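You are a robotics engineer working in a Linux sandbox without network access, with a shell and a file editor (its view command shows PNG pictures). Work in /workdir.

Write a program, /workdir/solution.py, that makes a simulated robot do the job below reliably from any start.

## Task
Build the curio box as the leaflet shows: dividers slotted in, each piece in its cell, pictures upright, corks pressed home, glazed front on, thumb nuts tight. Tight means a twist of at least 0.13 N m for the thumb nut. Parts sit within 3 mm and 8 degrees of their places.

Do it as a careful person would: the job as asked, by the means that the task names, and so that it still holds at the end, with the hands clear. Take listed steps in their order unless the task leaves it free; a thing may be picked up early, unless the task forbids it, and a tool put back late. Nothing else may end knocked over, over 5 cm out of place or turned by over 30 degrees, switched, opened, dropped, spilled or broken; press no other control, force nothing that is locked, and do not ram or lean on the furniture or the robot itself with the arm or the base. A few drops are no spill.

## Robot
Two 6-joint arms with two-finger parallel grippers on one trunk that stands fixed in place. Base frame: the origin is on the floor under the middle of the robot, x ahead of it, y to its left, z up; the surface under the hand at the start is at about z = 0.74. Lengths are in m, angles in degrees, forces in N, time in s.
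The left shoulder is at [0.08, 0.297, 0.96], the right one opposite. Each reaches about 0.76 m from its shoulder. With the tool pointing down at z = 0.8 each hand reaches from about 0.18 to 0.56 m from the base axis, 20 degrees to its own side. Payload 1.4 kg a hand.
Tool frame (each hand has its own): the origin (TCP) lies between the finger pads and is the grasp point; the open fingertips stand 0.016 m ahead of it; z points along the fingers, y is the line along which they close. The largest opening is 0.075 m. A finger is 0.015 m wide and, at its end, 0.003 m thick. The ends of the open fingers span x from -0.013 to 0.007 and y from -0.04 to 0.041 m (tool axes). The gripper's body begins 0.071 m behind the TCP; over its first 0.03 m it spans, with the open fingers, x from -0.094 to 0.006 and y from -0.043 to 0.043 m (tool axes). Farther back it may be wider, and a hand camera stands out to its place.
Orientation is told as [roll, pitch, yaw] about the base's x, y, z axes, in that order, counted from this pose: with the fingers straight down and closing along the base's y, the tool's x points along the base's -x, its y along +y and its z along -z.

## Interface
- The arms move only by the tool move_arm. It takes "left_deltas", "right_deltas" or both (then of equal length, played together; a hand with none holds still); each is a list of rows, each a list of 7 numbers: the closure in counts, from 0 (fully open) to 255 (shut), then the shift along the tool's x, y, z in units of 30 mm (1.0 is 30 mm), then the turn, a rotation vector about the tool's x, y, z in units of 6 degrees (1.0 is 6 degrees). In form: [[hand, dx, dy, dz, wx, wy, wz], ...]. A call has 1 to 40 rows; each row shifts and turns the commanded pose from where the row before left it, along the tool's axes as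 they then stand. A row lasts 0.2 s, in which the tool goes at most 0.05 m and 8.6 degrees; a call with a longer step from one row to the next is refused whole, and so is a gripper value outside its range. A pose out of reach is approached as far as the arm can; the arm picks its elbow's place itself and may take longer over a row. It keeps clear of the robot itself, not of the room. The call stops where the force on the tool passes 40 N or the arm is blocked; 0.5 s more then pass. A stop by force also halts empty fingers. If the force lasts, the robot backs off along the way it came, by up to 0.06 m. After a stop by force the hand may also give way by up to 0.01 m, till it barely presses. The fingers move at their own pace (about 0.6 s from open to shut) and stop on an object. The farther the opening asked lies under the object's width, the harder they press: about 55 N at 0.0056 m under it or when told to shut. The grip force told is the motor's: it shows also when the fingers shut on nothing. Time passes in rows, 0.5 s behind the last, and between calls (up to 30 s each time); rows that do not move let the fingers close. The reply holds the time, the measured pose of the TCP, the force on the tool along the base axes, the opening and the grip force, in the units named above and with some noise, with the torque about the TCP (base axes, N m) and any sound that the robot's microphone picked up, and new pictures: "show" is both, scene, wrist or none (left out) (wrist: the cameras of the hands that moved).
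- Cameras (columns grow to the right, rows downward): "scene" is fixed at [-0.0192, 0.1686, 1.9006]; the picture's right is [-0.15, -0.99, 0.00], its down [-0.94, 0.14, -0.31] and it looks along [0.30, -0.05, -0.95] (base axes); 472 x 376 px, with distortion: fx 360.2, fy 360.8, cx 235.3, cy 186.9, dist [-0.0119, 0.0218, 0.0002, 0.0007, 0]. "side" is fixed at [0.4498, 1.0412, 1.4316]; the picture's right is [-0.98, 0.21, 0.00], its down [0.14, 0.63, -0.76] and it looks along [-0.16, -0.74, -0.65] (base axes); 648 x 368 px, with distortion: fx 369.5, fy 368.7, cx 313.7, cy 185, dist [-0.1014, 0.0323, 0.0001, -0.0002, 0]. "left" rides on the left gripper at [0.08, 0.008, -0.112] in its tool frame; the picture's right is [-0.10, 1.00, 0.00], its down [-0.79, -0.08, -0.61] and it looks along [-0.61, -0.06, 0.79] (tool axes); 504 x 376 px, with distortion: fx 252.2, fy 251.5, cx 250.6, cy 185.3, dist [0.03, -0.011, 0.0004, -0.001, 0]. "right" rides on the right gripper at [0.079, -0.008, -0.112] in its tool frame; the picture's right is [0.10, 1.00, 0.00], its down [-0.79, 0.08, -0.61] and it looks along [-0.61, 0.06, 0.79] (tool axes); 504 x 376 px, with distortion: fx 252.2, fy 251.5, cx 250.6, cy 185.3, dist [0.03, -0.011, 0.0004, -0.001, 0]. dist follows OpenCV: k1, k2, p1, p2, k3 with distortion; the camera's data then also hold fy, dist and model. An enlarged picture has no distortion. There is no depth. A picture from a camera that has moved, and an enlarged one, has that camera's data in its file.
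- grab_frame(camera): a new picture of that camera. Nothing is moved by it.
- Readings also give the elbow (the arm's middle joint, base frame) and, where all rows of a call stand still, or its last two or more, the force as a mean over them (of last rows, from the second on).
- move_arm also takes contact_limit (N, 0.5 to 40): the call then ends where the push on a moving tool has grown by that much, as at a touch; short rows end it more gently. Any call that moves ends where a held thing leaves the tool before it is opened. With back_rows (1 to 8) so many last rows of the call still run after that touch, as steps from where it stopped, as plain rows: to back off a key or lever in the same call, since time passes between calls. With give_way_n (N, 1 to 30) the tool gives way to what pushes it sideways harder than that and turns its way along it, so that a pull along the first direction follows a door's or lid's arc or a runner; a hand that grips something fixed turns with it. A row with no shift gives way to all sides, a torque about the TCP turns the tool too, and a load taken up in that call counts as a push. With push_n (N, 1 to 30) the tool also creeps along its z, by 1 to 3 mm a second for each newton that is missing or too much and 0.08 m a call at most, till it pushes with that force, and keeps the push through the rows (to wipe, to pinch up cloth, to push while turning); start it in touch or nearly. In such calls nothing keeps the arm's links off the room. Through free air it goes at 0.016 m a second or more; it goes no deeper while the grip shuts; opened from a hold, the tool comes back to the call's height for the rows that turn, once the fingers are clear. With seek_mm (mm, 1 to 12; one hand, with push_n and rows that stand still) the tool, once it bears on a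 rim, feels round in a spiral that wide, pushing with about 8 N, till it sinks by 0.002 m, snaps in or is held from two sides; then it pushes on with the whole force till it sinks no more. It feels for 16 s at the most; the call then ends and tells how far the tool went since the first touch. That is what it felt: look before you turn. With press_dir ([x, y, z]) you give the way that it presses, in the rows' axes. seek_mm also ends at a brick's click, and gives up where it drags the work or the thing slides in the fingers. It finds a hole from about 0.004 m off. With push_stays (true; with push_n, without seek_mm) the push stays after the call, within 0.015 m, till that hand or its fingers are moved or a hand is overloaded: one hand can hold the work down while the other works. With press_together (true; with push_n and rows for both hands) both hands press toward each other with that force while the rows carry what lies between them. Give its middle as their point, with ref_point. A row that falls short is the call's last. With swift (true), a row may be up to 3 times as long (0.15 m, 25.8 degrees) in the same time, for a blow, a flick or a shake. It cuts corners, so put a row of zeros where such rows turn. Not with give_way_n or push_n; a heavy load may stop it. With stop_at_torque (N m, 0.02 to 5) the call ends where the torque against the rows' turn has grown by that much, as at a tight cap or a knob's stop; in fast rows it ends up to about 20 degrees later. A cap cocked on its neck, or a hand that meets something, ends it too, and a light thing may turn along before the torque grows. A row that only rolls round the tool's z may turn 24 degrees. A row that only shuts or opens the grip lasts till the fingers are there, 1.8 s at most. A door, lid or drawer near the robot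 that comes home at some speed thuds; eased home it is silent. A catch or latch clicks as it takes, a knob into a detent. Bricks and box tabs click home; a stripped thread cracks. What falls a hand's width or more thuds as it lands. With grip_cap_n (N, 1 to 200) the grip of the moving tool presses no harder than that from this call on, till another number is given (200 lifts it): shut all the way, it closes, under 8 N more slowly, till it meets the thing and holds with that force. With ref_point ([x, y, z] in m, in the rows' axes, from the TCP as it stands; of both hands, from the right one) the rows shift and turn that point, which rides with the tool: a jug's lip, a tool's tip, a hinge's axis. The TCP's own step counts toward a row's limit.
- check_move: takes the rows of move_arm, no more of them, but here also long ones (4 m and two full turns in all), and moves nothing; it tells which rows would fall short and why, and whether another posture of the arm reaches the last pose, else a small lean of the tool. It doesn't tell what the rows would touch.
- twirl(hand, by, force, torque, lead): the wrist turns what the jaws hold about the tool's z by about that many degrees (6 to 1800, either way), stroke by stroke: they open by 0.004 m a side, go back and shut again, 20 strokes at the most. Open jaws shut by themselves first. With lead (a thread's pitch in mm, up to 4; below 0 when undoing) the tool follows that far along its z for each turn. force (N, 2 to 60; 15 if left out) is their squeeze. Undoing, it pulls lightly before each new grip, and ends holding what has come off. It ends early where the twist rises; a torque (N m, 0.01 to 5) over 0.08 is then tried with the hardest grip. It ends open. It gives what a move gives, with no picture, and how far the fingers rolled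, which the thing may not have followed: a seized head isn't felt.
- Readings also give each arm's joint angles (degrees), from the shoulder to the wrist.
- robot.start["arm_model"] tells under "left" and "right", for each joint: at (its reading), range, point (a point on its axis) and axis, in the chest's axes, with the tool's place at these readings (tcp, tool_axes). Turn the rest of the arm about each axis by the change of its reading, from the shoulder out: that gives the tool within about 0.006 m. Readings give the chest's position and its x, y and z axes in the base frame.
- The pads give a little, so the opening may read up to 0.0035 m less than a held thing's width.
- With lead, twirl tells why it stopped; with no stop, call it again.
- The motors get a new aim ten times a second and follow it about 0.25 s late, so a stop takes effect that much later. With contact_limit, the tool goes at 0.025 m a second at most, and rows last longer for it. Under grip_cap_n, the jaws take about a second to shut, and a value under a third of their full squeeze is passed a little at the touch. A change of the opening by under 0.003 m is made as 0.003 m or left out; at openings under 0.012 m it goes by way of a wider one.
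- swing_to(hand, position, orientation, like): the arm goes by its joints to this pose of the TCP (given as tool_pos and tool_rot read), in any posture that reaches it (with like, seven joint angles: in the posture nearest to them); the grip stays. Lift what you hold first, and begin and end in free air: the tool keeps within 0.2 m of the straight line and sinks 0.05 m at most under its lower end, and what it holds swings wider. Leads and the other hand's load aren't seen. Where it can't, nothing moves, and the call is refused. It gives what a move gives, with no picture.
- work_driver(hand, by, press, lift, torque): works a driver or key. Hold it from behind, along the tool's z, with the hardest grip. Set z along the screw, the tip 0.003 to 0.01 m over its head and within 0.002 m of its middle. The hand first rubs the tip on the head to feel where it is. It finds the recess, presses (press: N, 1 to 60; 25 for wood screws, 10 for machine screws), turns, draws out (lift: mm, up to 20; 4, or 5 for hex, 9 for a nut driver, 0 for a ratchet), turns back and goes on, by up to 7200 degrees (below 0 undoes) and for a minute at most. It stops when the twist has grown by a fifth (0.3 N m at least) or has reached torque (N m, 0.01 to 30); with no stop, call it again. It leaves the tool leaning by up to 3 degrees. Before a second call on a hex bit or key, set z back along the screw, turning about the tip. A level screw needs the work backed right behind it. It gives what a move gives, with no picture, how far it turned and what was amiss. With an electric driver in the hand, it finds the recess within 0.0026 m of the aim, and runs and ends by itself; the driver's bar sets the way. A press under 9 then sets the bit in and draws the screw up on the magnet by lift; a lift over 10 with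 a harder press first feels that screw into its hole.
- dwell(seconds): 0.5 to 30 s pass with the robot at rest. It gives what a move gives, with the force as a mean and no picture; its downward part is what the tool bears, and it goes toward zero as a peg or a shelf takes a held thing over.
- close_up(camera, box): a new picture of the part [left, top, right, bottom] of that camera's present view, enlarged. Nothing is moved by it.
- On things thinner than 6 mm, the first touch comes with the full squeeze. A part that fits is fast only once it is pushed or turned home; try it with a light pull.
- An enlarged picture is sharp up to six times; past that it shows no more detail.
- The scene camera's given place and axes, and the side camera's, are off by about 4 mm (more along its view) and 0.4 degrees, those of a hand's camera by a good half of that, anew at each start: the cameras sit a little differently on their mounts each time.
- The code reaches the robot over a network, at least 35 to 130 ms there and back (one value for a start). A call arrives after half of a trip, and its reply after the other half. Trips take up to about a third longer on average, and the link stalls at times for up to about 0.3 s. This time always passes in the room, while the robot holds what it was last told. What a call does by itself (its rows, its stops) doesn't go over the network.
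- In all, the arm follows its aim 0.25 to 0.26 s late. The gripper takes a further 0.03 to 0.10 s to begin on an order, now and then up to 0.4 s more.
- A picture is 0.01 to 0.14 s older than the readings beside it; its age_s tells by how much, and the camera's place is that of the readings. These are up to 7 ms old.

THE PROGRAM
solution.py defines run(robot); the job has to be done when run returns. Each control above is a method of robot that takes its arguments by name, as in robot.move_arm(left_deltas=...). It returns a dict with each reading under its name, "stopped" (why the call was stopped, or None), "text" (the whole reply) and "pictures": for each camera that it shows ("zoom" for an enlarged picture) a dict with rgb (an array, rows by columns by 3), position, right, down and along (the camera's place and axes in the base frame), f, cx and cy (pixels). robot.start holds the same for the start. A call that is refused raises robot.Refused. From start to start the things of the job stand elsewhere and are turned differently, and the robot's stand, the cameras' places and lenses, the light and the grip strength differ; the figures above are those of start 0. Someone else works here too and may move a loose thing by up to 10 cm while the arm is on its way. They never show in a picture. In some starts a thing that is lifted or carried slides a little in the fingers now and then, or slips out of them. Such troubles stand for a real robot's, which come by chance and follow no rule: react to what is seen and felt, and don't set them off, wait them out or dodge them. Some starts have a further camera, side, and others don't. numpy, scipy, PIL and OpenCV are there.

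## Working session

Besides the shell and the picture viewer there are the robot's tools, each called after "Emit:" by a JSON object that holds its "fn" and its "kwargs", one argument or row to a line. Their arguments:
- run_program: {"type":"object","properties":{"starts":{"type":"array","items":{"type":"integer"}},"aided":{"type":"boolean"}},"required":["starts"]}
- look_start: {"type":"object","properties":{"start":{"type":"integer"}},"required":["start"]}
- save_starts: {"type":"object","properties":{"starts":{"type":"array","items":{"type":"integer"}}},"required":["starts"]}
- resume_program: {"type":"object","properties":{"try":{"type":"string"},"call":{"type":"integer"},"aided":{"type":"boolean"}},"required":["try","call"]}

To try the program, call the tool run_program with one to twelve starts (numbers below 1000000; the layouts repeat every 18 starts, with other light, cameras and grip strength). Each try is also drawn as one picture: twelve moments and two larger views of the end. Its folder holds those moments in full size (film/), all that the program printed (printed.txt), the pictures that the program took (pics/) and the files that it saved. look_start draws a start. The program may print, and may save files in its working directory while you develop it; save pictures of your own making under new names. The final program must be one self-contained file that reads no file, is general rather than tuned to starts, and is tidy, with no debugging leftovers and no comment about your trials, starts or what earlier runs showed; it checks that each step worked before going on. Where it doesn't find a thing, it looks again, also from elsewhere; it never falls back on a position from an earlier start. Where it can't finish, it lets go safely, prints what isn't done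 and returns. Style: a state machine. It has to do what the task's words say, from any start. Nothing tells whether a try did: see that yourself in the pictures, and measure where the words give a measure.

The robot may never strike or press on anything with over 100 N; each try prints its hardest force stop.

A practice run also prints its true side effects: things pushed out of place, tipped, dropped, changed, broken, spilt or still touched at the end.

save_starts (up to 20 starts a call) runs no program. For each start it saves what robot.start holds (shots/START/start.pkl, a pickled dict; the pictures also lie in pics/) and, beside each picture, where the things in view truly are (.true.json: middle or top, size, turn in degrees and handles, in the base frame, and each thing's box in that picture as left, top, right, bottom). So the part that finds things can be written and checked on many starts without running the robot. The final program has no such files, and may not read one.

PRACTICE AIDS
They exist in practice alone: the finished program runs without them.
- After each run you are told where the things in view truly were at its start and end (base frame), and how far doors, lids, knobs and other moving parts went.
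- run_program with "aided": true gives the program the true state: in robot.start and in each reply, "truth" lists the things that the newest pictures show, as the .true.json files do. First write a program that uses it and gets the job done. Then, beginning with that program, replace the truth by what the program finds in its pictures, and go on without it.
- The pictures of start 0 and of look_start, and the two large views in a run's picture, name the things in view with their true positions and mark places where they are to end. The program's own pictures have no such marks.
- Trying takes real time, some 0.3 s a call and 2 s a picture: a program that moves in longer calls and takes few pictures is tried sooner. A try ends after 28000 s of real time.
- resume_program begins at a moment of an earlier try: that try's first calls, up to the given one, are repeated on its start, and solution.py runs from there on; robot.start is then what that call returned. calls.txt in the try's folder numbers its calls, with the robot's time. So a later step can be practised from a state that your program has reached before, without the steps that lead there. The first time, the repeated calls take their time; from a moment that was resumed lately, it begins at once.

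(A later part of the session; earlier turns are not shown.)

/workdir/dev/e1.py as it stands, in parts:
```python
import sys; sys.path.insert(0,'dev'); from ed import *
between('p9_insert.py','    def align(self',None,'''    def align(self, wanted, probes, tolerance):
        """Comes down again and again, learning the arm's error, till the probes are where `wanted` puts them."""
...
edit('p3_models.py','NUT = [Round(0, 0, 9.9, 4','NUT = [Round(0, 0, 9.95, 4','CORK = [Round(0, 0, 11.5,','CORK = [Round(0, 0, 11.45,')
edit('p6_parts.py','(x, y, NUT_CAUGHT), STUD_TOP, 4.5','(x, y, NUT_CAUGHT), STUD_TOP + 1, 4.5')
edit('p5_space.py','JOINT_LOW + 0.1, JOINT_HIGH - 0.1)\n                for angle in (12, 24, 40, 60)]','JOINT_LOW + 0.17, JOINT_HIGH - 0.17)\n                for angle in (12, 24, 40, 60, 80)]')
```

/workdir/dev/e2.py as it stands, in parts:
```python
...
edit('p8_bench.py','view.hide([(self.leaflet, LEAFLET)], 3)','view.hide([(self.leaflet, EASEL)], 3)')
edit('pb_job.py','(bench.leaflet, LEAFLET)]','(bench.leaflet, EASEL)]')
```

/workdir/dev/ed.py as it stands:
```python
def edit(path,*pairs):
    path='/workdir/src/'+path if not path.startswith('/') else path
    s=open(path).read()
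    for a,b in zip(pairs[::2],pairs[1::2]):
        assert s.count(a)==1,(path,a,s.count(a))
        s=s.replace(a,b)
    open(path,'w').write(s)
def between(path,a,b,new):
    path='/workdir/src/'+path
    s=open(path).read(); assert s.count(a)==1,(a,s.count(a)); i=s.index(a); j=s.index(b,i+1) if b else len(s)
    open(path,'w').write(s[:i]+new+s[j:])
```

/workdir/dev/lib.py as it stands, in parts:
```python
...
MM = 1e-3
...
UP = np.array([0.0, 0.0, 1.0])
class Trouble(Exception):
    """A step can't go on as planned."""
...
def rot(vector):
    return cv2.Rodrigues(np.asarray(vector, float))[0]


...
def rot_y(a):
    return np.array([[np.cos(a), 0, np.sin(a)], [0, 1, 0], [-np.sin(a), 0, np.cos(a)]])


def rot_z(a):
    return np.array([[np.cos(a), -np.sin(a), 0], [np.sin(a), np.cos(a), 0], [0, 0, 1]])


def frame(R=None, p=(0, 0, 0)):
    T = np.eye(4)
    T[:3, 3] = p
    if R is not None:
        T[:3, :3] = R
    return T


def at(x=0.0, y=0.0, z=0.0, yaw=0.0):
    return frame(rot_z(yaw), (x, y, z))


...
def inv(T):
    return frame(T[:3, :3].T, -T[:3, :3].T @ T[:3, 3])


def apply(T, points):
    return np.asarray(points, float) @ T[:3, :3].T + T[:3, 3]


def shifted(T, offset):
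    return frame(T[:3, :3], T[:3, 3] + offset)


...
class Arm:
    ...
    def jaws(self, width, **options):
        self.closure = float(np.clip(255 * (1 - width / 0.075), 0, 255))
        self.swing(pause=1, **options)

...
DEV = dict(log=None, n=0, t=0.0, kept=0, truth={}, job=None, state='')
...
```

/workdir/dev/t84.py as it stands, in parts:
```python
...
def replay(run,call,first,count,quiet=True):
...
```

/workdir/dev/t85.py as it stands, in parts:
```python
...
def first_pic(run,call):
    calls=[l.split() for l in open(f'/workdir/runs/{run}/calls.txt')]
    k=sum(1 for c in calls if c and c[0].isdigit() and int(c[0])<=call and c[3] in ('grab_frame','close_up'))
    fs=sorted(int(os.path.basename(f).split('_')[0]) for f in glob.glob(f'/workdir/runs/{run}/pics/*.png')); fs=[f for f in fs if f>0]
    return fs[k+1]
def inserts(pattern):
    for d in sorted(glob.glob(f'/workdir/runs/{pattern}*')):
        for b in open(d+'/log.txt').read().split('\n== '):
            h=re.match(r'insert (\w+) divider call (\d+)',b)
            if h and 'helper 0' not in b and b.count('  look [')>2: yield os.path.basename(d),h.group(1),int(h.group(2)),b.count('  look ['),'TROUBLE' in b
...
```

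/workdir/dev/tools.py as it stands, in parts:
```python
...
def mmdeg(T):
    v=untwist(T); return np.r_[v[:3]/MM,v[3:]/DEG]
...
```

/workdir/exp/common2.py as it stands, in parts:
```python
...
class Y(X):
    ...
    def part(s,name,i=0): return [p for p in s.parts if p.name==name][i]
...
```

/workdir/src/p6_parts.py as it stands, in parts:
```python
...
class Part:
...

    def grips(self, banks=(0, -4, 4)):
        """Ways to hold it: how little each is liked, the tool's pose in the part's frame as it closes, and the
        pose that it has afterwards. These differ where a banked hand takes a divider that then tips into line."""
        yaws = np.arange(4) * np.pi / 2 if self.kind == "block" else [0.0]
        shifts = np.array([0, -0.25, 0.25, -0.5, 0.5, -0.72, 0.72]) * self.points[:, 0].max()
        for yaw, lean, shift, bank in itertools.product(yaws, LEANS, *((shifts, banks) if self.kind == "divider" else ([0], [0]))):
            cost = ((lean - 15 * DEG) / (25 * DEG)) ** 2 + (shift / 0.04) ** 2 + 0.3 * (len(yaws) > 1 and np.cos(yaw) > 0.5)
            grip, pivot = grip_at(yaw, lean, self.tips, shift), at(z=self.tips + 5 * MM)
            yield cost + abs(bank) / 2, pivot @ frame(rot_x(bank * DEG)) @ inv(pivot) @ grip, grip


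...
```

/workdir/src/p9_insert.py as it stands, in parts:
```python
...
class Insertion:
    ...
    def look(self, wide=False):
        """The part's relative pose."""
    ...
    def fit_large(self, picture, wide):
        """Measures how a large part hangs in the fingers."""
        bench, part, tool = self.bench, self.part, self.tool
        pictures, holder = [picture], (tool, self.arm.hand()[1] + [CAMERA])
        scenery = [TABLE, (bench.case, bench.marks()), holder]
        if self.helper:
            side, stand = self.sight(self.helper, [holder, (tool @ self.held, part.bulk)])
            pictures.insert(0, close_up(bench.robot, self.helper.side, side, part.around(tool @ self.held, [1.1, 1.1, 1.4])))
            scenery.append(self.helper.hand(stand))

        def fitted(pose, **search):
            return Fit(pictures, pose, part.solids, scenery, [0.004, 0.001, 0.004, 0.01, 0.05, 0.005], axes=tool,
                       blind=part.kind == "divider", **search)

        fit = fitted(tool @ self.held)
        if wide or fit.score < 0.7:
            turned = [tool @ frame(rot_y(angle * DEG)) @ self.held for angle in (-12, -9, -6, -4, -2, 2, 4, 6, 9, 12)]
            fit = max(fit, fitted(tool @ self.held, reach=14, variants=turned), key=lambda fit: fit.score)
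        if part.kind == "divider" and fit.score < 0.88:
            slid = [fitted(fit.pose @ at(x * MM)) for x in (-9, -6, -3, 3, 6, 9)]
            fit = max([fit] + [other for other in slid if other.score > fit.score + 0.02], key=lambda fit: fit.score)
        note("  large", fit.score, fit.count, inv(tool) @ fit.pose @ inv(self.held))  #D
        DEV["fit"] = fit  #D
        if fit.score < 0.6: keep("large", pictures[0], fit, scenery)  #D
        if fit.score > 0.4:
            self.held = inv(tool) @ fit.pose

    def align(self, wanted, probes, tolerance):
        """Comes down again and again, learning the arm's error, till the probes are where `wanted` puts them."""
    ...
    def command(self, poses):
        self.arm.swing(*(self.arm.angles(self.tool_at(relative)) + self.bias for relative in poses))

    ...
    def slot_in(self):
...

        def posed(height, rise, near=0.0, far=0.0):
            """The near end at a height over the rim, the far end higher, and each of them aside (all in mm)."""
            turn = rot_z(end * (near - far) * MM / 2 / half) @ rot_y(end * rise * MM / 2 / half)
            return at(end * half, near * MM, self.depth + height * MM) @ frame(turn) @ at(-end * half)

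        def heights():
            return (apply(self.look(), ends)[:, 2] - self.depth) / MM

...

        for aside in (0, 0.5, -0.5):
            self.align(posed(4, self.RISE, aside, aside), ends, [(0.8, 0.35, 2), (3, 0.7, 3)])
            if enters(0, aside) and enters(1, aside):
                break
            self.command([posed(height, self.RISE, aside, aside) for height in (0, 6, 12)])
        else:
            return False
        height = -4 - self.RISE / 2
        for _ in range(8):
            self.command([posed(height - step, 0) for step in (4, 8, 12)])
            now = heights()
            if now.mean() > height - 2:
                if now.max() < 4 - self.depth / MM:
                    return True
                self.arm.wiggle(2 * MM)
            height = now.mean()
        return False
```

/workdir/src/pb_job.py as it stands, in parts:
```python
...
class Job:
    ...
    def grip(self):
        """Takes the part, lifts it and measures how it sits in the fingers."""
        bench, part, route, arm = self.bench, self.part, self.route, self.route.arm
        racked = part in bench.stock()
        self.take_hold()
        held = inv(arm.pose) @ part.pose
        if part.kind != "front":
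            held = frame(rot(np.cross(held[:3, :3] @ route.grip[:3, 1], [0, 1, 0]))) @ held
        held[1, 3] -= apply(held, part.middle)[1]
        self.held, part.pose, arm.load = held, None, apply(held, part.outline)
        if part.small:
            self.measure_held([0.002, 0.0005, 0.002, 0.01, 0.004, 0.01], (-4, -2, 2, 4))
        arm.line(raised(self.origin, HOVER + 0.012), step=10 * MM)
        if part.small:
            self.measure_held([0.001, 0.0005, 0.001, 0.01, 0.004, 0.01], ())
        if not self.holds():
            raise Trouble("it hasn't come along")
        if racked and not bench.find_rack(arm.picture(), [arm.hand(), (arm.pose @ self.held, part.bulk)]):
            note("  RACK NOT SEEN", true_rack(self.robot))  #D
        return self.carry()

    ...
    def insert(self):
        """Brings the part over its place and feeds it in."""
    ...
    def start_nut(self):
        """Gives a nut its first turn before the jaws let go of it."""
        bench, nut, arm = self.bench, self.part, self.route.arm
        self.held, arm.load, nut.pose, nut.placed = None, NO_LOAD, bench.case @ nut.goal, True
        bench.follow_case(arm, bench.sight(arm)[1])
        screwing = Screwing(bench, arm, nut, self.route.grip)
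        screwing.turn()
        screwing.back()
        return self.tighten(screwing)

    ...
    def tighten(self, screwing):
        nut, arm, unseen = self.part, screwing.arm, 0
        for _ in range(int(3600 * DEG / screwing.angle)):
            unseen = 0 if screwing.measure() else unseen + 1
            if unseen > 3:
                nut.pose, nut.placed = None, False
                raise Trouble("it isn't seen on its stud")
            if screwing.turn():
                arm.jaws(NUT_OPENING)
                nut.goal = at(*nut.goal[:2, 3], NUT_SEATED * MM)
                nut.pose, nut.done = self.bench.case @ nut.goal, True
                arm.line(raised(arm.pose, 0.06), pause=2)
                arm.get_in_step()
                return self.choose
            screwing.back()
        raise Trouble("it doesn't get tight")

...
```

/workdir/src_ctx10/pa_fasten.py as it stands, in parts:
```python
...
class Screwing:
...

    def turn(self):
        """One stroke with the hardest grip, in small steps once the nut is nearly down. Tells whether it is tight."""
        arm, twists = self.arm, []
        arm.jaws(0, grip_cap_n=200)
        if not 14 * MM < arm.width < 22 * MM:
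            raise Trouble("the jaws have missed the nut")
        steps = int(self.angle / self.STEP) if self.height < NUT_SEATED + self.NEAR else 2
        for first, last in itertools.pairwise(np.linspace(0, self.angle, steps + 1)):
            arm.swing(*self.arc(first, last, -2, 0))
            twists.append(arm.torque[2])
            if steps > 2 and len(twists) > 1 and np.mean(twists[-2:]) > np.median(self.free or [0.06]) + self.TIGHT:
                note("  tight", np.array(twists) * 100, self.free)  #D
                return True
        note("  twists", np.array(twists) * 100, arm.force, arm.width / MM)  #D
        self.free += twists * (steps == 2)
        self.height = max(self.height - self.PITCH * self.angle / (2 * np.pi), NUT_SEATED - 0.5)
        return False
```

```bash
cd /workdir; python3 - <<'E'
import sys; sys.path.insert(0,'dev')
from ed import *
edit('p6_parts.py','''    def grips(self, banks''','''    def pinched(self, held, across):
        """Its pose in the tool's frame, squared up and centred by the jaws, which close along `across` in its frame."""
        if self.kind != "front":
            held = frame(rot(np.cross(held[:3, :3] @ across, [0, 1, 0]))) @ held
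        return shifted(held, [0, -apply(held, self.middle)[1], 0])

    def grips(self, banks''')
edit('pb_job.py','''        held = inv(arm.pose) @ part.pose
        if part.kind != "front":
            held = frame(rot(np.cross(held[:3, :3] @ route.grip[:3, 1], [0, 1, 0]))) @ held
        held[1, 3] -= apply(held, part.middle)[1]
        self.held, part.pose, arm.load = held, None, apply(held, part.outline)
''','''        self.held = part.pinched(inv(arm.pose) @ part.pose, route.grip[:3, 1])
        part.pose, arm.load = None, apply(self.held, part.outline)
''')
edit('p9_insert.py','''        fit = fitted(tool @ self.held)
''','''        held = part.pinched(self.held, self.held[1, :3].round())
        fit = fitted(tool @ held)
''','''@ self.held for angle in (-12''','''@ held for angle in (-12''','fitted(tool @ self.held, reach=14','fitted(tool @ held, reach=14',
'[0.004, 0.001, 0.004, 0.01, 0.05, 0.005]','[0.004, 0.0005, 0.004, 0.01, 0.05, 0.004]')
E
bash dev/build.sh; cd dev; cat > t86.py <<'E'
from t85 import *
for run,kind,call,n,failed in list(inserts(sys.argv[1]))[int(sys.argv[2])::2]:
    out=[]; t=time.process_time()
    for ins,rel,fits in replay(run,call,first_pic(run,call),min(n,4)): f=DEV['fit']; out.append('%.2f'%f.score)
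    H=ins.held; dev=mmdeg(H@inv(ins.part.pinched(H,H[1,:3].round())))
    print(run[-7:],kind,call,'FAIL' if failed else 'ok',*out,np.round(dev[[1,3,5]],2).tolist(),'cpu %.1f'%(time.process_time()-t),flush=True)
E
(python3 t86.py 044 0 > /tmp/a0 &  python3 t86.py 044 1 > /tmp/a1; wait); sort /tmp/a0 /tmp/a1
```

```text
start36 long 66 ok 0.98 0.98 0.99 0.99 [0.29, -0.2, -0.03] cpu 1.6
start36 short 146 ok 0.83 0.94 0.93 0.96 [0.4, 0.17, 0.15] cpu 1.9
start36 short 208 ok 0.96 0.95 0.95 0.97 [0.38, 0.03, 0.15] cpu 1.8
start36 short 283 FAIL 0.93 0.95 0.95 0.96 [0.21, -0.4, 0.1] cpu 1.9
start37 long 97 ok 0.94 0.90 0.87 0.90 [0.31, -0.32, -0.13] cpu 1.9
start37 short 160 ok 0.95 0.95 0.91 0.94 [0.27, -0.13, -0.03] cpu 1.8
start37 short 223 ok 0.96 0.95 0.91 0.96 [0.31, -0.4, -0.05] cpu 2.1
start37 short 290 ok 0.94 0.94 0.94 0.92 [0.21, -0.34, -0.01] cpu 2.1
start38 long 69 ok 0.89 0.92 0.97 0.96 [0.3, -0.32, 0.2] cpu 1.4
start38 short 147 ok 0.94 0.97 0.97 0.97 [0.2, 0.08, -0.02] cpu 1.4
start38 short 210 ok 0.82 0.95 0.96 0.97 [0.29, -0.31, 0.11] cpu 2.2
start38 short 326 ok 0.95 0.97 0.91 0.92 [0.22, -0.59, -0.06] cpu 2.2
start39 long 166 FAIL 0.65 0.89 0.88 0.89 [0.31, 0.05, -0.01] cpu 1.9
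start39 long 258 FAIL 0.85 0.88 0.88 0.89 [0.24, -0.16, 0.07] cpu 2.2
start39 long 361 FAIL 0.95 0.97 0.99 0.98 [0.21, -0.1, 0.06] cpu 1.4
start39 long 500 FAIL 0.93 0.95 0.97 0.98 [0.2, -0.01, 0.09] cpu 1.4
start39 long 667 ok 0.58 0.91 0.94 0.93 [0.13, -0.47, 0.12] cpu 1.8
start39 long 85 FAIL 0.91 0.91 0.87 0.89 [0.32, 0.15, -0.03] cpu 2.1
start39 short 1084 ok 0.96 0.94 0.90 0.93 [0.28, -0.23, -0.12] cpu 2.0
start39 short 1165 ok 0.87 0.90 0.93 0.94 [0.21, -0.29, -0.06] cpu 2.3
start39 short 747 ok 0.93 0.92 0.90 0.92 [0.28, -0.73, -0.12] cpu 1.7
start39 short 830 FAIL 0.64 0.88 0.89 0.90 [0.29, -0.32, -0.06] cpu 2.3
start39 short 965 FAIL 0.96 0.93 0.93 0.94 [0.25, -0.24, -0.03] cpu 2.2
start41 long 170 ok 0.98 0.86 0.87 0.86 [0.65, -0.16, 0.11] cpu 2.8
start41 long 81 FAIL 0.98 0.81 0.87 0.85 [0.72, -0.14, -0.01] cpu 2.8
start41 short 253 FAIL 0.77 0.95 0.96 0.92 [0.61, -0.25, 0.01] cpu 2.0
start41 short 372 FAIL 0.77 0.78 0.84 0.93 [0.5, -0.3, 0.04] cpu 2.5
start41 short 515 ok 0.89 0.86 0.92 0.93 [0.54, -0.88, 0.04] cpu 2.2
start41 short 682 ok 0.95 0.97 0.86 0.89 [0.64, -0.37, -0.0] cpu 2.3
start41 short 750 ok 0.94 0.97 0.90 0.94 [0.63, -0.14, 0.04] cpu 2.1
start42 long 65 ok 0.98 0.97 1.00 0.98 [0.24, -0.26, 0.05] cpu 1.4
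start42 short 121 ok 0.86 0.90 0.91 0.91 [0.12, 0.61, 0.05] cpu 1.8
start42 short 196 ok 0.93 0.88 0.89 0.82 [0.14, -0.32, -0.02] cpu 2.3
start42 short 255 ok 0.94 0.93 0.95 0.98 [0.26, -0.41, -0.0] cpu 1.8
start44 long 60 ok 0.88 0.87 0.89 0.90 [0.39, -0.39, 0.1] cpu 2.3
start44 short 143 ok 0.96 0.96 0.94 0.91 [0.46, -0.14, -0.02] cpu 1.8
start44 short 229 ok 0.96 0.96 0.89 0.90 [0.4, -0.39, -0.02] cpu 2.3
start44 short 314 ok 0.98 0.88 0.84 0.89 [0.39, -0.5, -0.02] cpu 2.5
start46 long 55 ok 0.93 0.94 0.98 0.92 [0.02, -0.37, 0.12] cpu 1.5
start46 short 130 ok 0.87 0.89 0.86 0.87 [0.12, 0.11, -0.05] cpu 2.3
start46 short 253 ok 0.92 0.91 0.96 0.96 [0.1, -0.2, 0.03] cpu 1.5
start46 short 337 ok 0.91 0.95 0.81 0.82 [0.14, -0.14, 0.01] cpu 2.1
start49 long 62 ok 0.99 0.99 0.99 0.99 [0.0, -0.23, -0.06] cpu 1.2
start49 short 145 ok 0.94 0.96 0.95 0.97 [0.1, -0.36, -0.06] cpu 1.4
start49 short 219 ok 0.94 0.98 0.97 0.97 [0.04, -0.14, -0.02] cpu 1.5
start49 short 293 ok 0.96 0.98 0.96 0.93 [0.12, -0.39, -0.15] cpu 1.4
start50 long 85 ok 0.98 0.97 0.96 0.97 [0.25, -0.4, 0.24] cpu 1.1
start50 short 163 ok 0.89 0.94 0.87 0.90 [0.23, -0.45, -0.08] cpu 1.6
start50 short 253 ok 0.97 0.95 0.95 0.90 [0.21, -0.4, -0.09] cpu 1.7
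start50 short 317 FAIL 0.91 0.93 0.86 0.84 [0.2, -0.6, -0.1] cpu 2.5
start50 short 440 ok 0.96 0.96 0.88 0.91 [0.17, -0.47, -0.05] cpu 1.8
start51 long 65 ok 0.81 0.85 0.94 0.93 [0.51, -0.43, 0.19] cpu 1.8
start51 short 121 ok 0.82 0.96 0.93 0.91 [0.59, -0.67, -0.08] cpu 1.6
start51 short 203 ok 0.89 0.93 0.86 0.88 [0.59, -0.71, -0.11] cpu 2.1
start51 short 261 ok 0.90 0.93 0.89 0.91 [0.5, -0.22, 0.0] cpu 1.5
```

```bash
cd /workdir; python3 - <<'E'
import sys; sys.path.insert(0,'dev')
from ed import *
between('p9_insert.py','        def posed(height, rise','        height = -4 - self.RISE / 2','''        def posed(height, rise, near=0.0, far=0.0, back=0.0):
            """The near end at a height over the rim, the far end higher, each of them aside, and both drawn back (all in mm)."""
            turn = rot_z(end * (near - far) * MM / 2 / half) @ rot_y(end * rise * MM / 2 / half)
            return at(end * (half + back * MM), near * MM, self.depth + height * MM) @ frame(turn) @ at(-end * half)

        def offsets():
            """How far each end is from the mouth of its groove, in mm."""
            return (apply(self.look(), ends) - ends - UP * self.depth) / MM

        def enters(index, aside):
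            """Lowers one end into its groove, and moves it to and fro where it bears on the rim."""
            height, back = (-4, 0) if index == 0 else (-5 - self.RISE, 1.5)
            self.command([posed(height + above, self.RISE, aside, aside, back) for above in (4, 2, 0)])
            for amount in (3, 6, 9, 0):
                now = offsets()[:index + 1]
                if now[index, 2] < -1.5 - 0.5 * index or not amount:
                    return now[index, 2] < -1.5 and (np.abs(now[:, :2]) < 2.2).all()
                self.command([posed(height, self.RISE, aside + way * amount * (1 - index), aside + way * amount * (1 + index / 2), back)
                              for way in (0.5, 1, 1, 0, -0.5, -1, -1, 0, 0.5, 0)])

        for aside in (0, 0.5, -0.5):
            self.align(posed(4, self.RISE, aside, aside), ends, [(0.8, 0.45, 2), (3, 0.8, 3)])
            if enters(0, aside) and enters(1, aside):
                break
            self.command([posed(height, self.RISE, aside, aside) for height in (0, 6, 12)])
        else:
            return False
''')
edit('p9_insert.py','now = heights()','now = offsets()[:, 2]')
edit('pa_fasten.py','''    def turn(self):
        """One stroke with the hardest grip, in small steps once the nut is nearly down. Tells whether it is tight."""
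        arm, twists = self.arm, []
        arm.jaws(0, grip_cap_n=200)
        if not 14 * MM < arm.width < 22 * MM:
            raise Trouble("the jaws have missed the nut")
''','''    def grasp(self):
        """Shuts the jaws with the hardest grip. Tells whether they hold the nut."""
        self.arm.jaws(0, grip_cap_n=200)
        return 14 * MM < self.arm.width < 22 * MM

    def turn(self):
        """One stroke, in small steps once the nut is nearly down. Tells whether it is tight."""
        arm, twists = self.arm, []
''')
edit('pb_job.py','''        screwing.turn()
        screwing.back()
''','''        if screwing.grasp():
            screwing.turn()
        screwing.back()
''','''            if unseen > 3:
                nut.pose, nut.placed = None, False
                raise Trouble("it isn't seen on its stud")
''','''            if unseen > 3 or not screwing.grasp():
                if unseen:
                    nut.pose, nut.placed = None, False
                raise Trouble("it isn't seen on its stud" if unseen else "the jaws have missed it")
''')
E
sed -n '/def slot_in/,$p' src/p9_insert.py; echo '{"max": 120}' > dev/config.json; bash dev/build.sh; python3 dev/names.py; cp -r src src_ctx13a
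```

```text
    def slot_in(self):
        """Feeds a divider in, first the end near the hand, then the other one. Tells whether it is down."""
        grip, half = inv(self.held), self.part.points[:, 0].max()
        end = np.sign(grip[0, 3] if abs(grip[0, 3]) > 0.012 else grip[0, 0])
        ends = np.array([[end * half, 0, 0], [-end * half, 0, 0]])

        def posed(height, rise, near=0.0, far=0.0, back=0.0):
            """The near end at a height over the rim, the far end higher, each of them aside, and both drawn back (all in mm)."""
            turn = rot_z(end * (near - far) * MM / 2 / half) @ rot_y(end * rise * MM / 2 / half)
            return at(end * (half + back * MM), near * MM, self.depth + height * MM) @ frame(turn) @ at(-end * half)

        def offsets():
            """How far each end is from the mouth of its groove, in mm."""
            return (apply(self.look(), ends) - ends - UP * self.depth) / MM

        def enters(index, aside):
            """Lowers one end into its groove, and moves it to and fro where it bears on the rim."""
            height, back = (-4, 0) if index == 0 else (-5 - self.RISE, 1.5)
            self.command([posed(height + above, self.RISE, aside, aside, back) for above in (4, 2, 0)])
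            for amount in (3, 6, 9, 0):
                now = offsets()[:index + 1]
                if now[index, 2] < -1.5 - 0.5 * index or not amount:
                    return now[index, 2] < -1.5 and (np.abs(now[:, :2]) < 2.2).all()
                self.command([posed(height, self.RISE, aside + way * amount * (1 - index), aside + way * amount * (1 + index / 2), back)
                              for way in (0.5, 1, 1, 0, -0.5, -1, -1, 0, 0.5, 0)])

        for aside in (0, 0.5, -0.5):
            self.align(posed(4, self.RISE, aside, aside), ends, [(0.8, 0.45, 2), (3, 0.8, 3)])
            if enters(0, aside) and enters(1, aside):
                break
            self.command([posed(height, self.RISE, aside, aside) for height in (0, 6, 12)])
        else:
            return False
        height = -4 - self.RISE / 2
        for _ in range(8):
            self.command([posed(height - step, 0) for step in (4, 8, 12)])
            now = offsets()[:, 2]
            if now.mean() > height - 2:
                if now.max() < 4 - self.depth / MM:
                    return True
                self.arm.wiggle(2 * MM)
            height = now.mean()
        return False
unused local on_top hit
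unused local sections finger_models
unused local sign finger_models
unused local cube arm_body
unused local ahead stroke
unused local middle find_large
unused local yaw find_large
unused local pose find_large
unused local view disturbed
unused local view locate
unused local zoom locate
unused local terrain blind_spots
unused local height enters
unused local back enters
unused local kind true_at
unused local first true_at
unused globals ['run']
attrs? ['RUSAGE_SELF', '_asdict', '_replace', 'as_euler', 'as_rotvec', 'equations', 'format_exc', 'from_matrix', 'getrusage', 'grab_frame', 'group', 'lru_cache', 'move_arm', 'process_time', 'query', 'ru_maxrss', 'suppress', 'swing_to', 'vertices']
unused methods []
```

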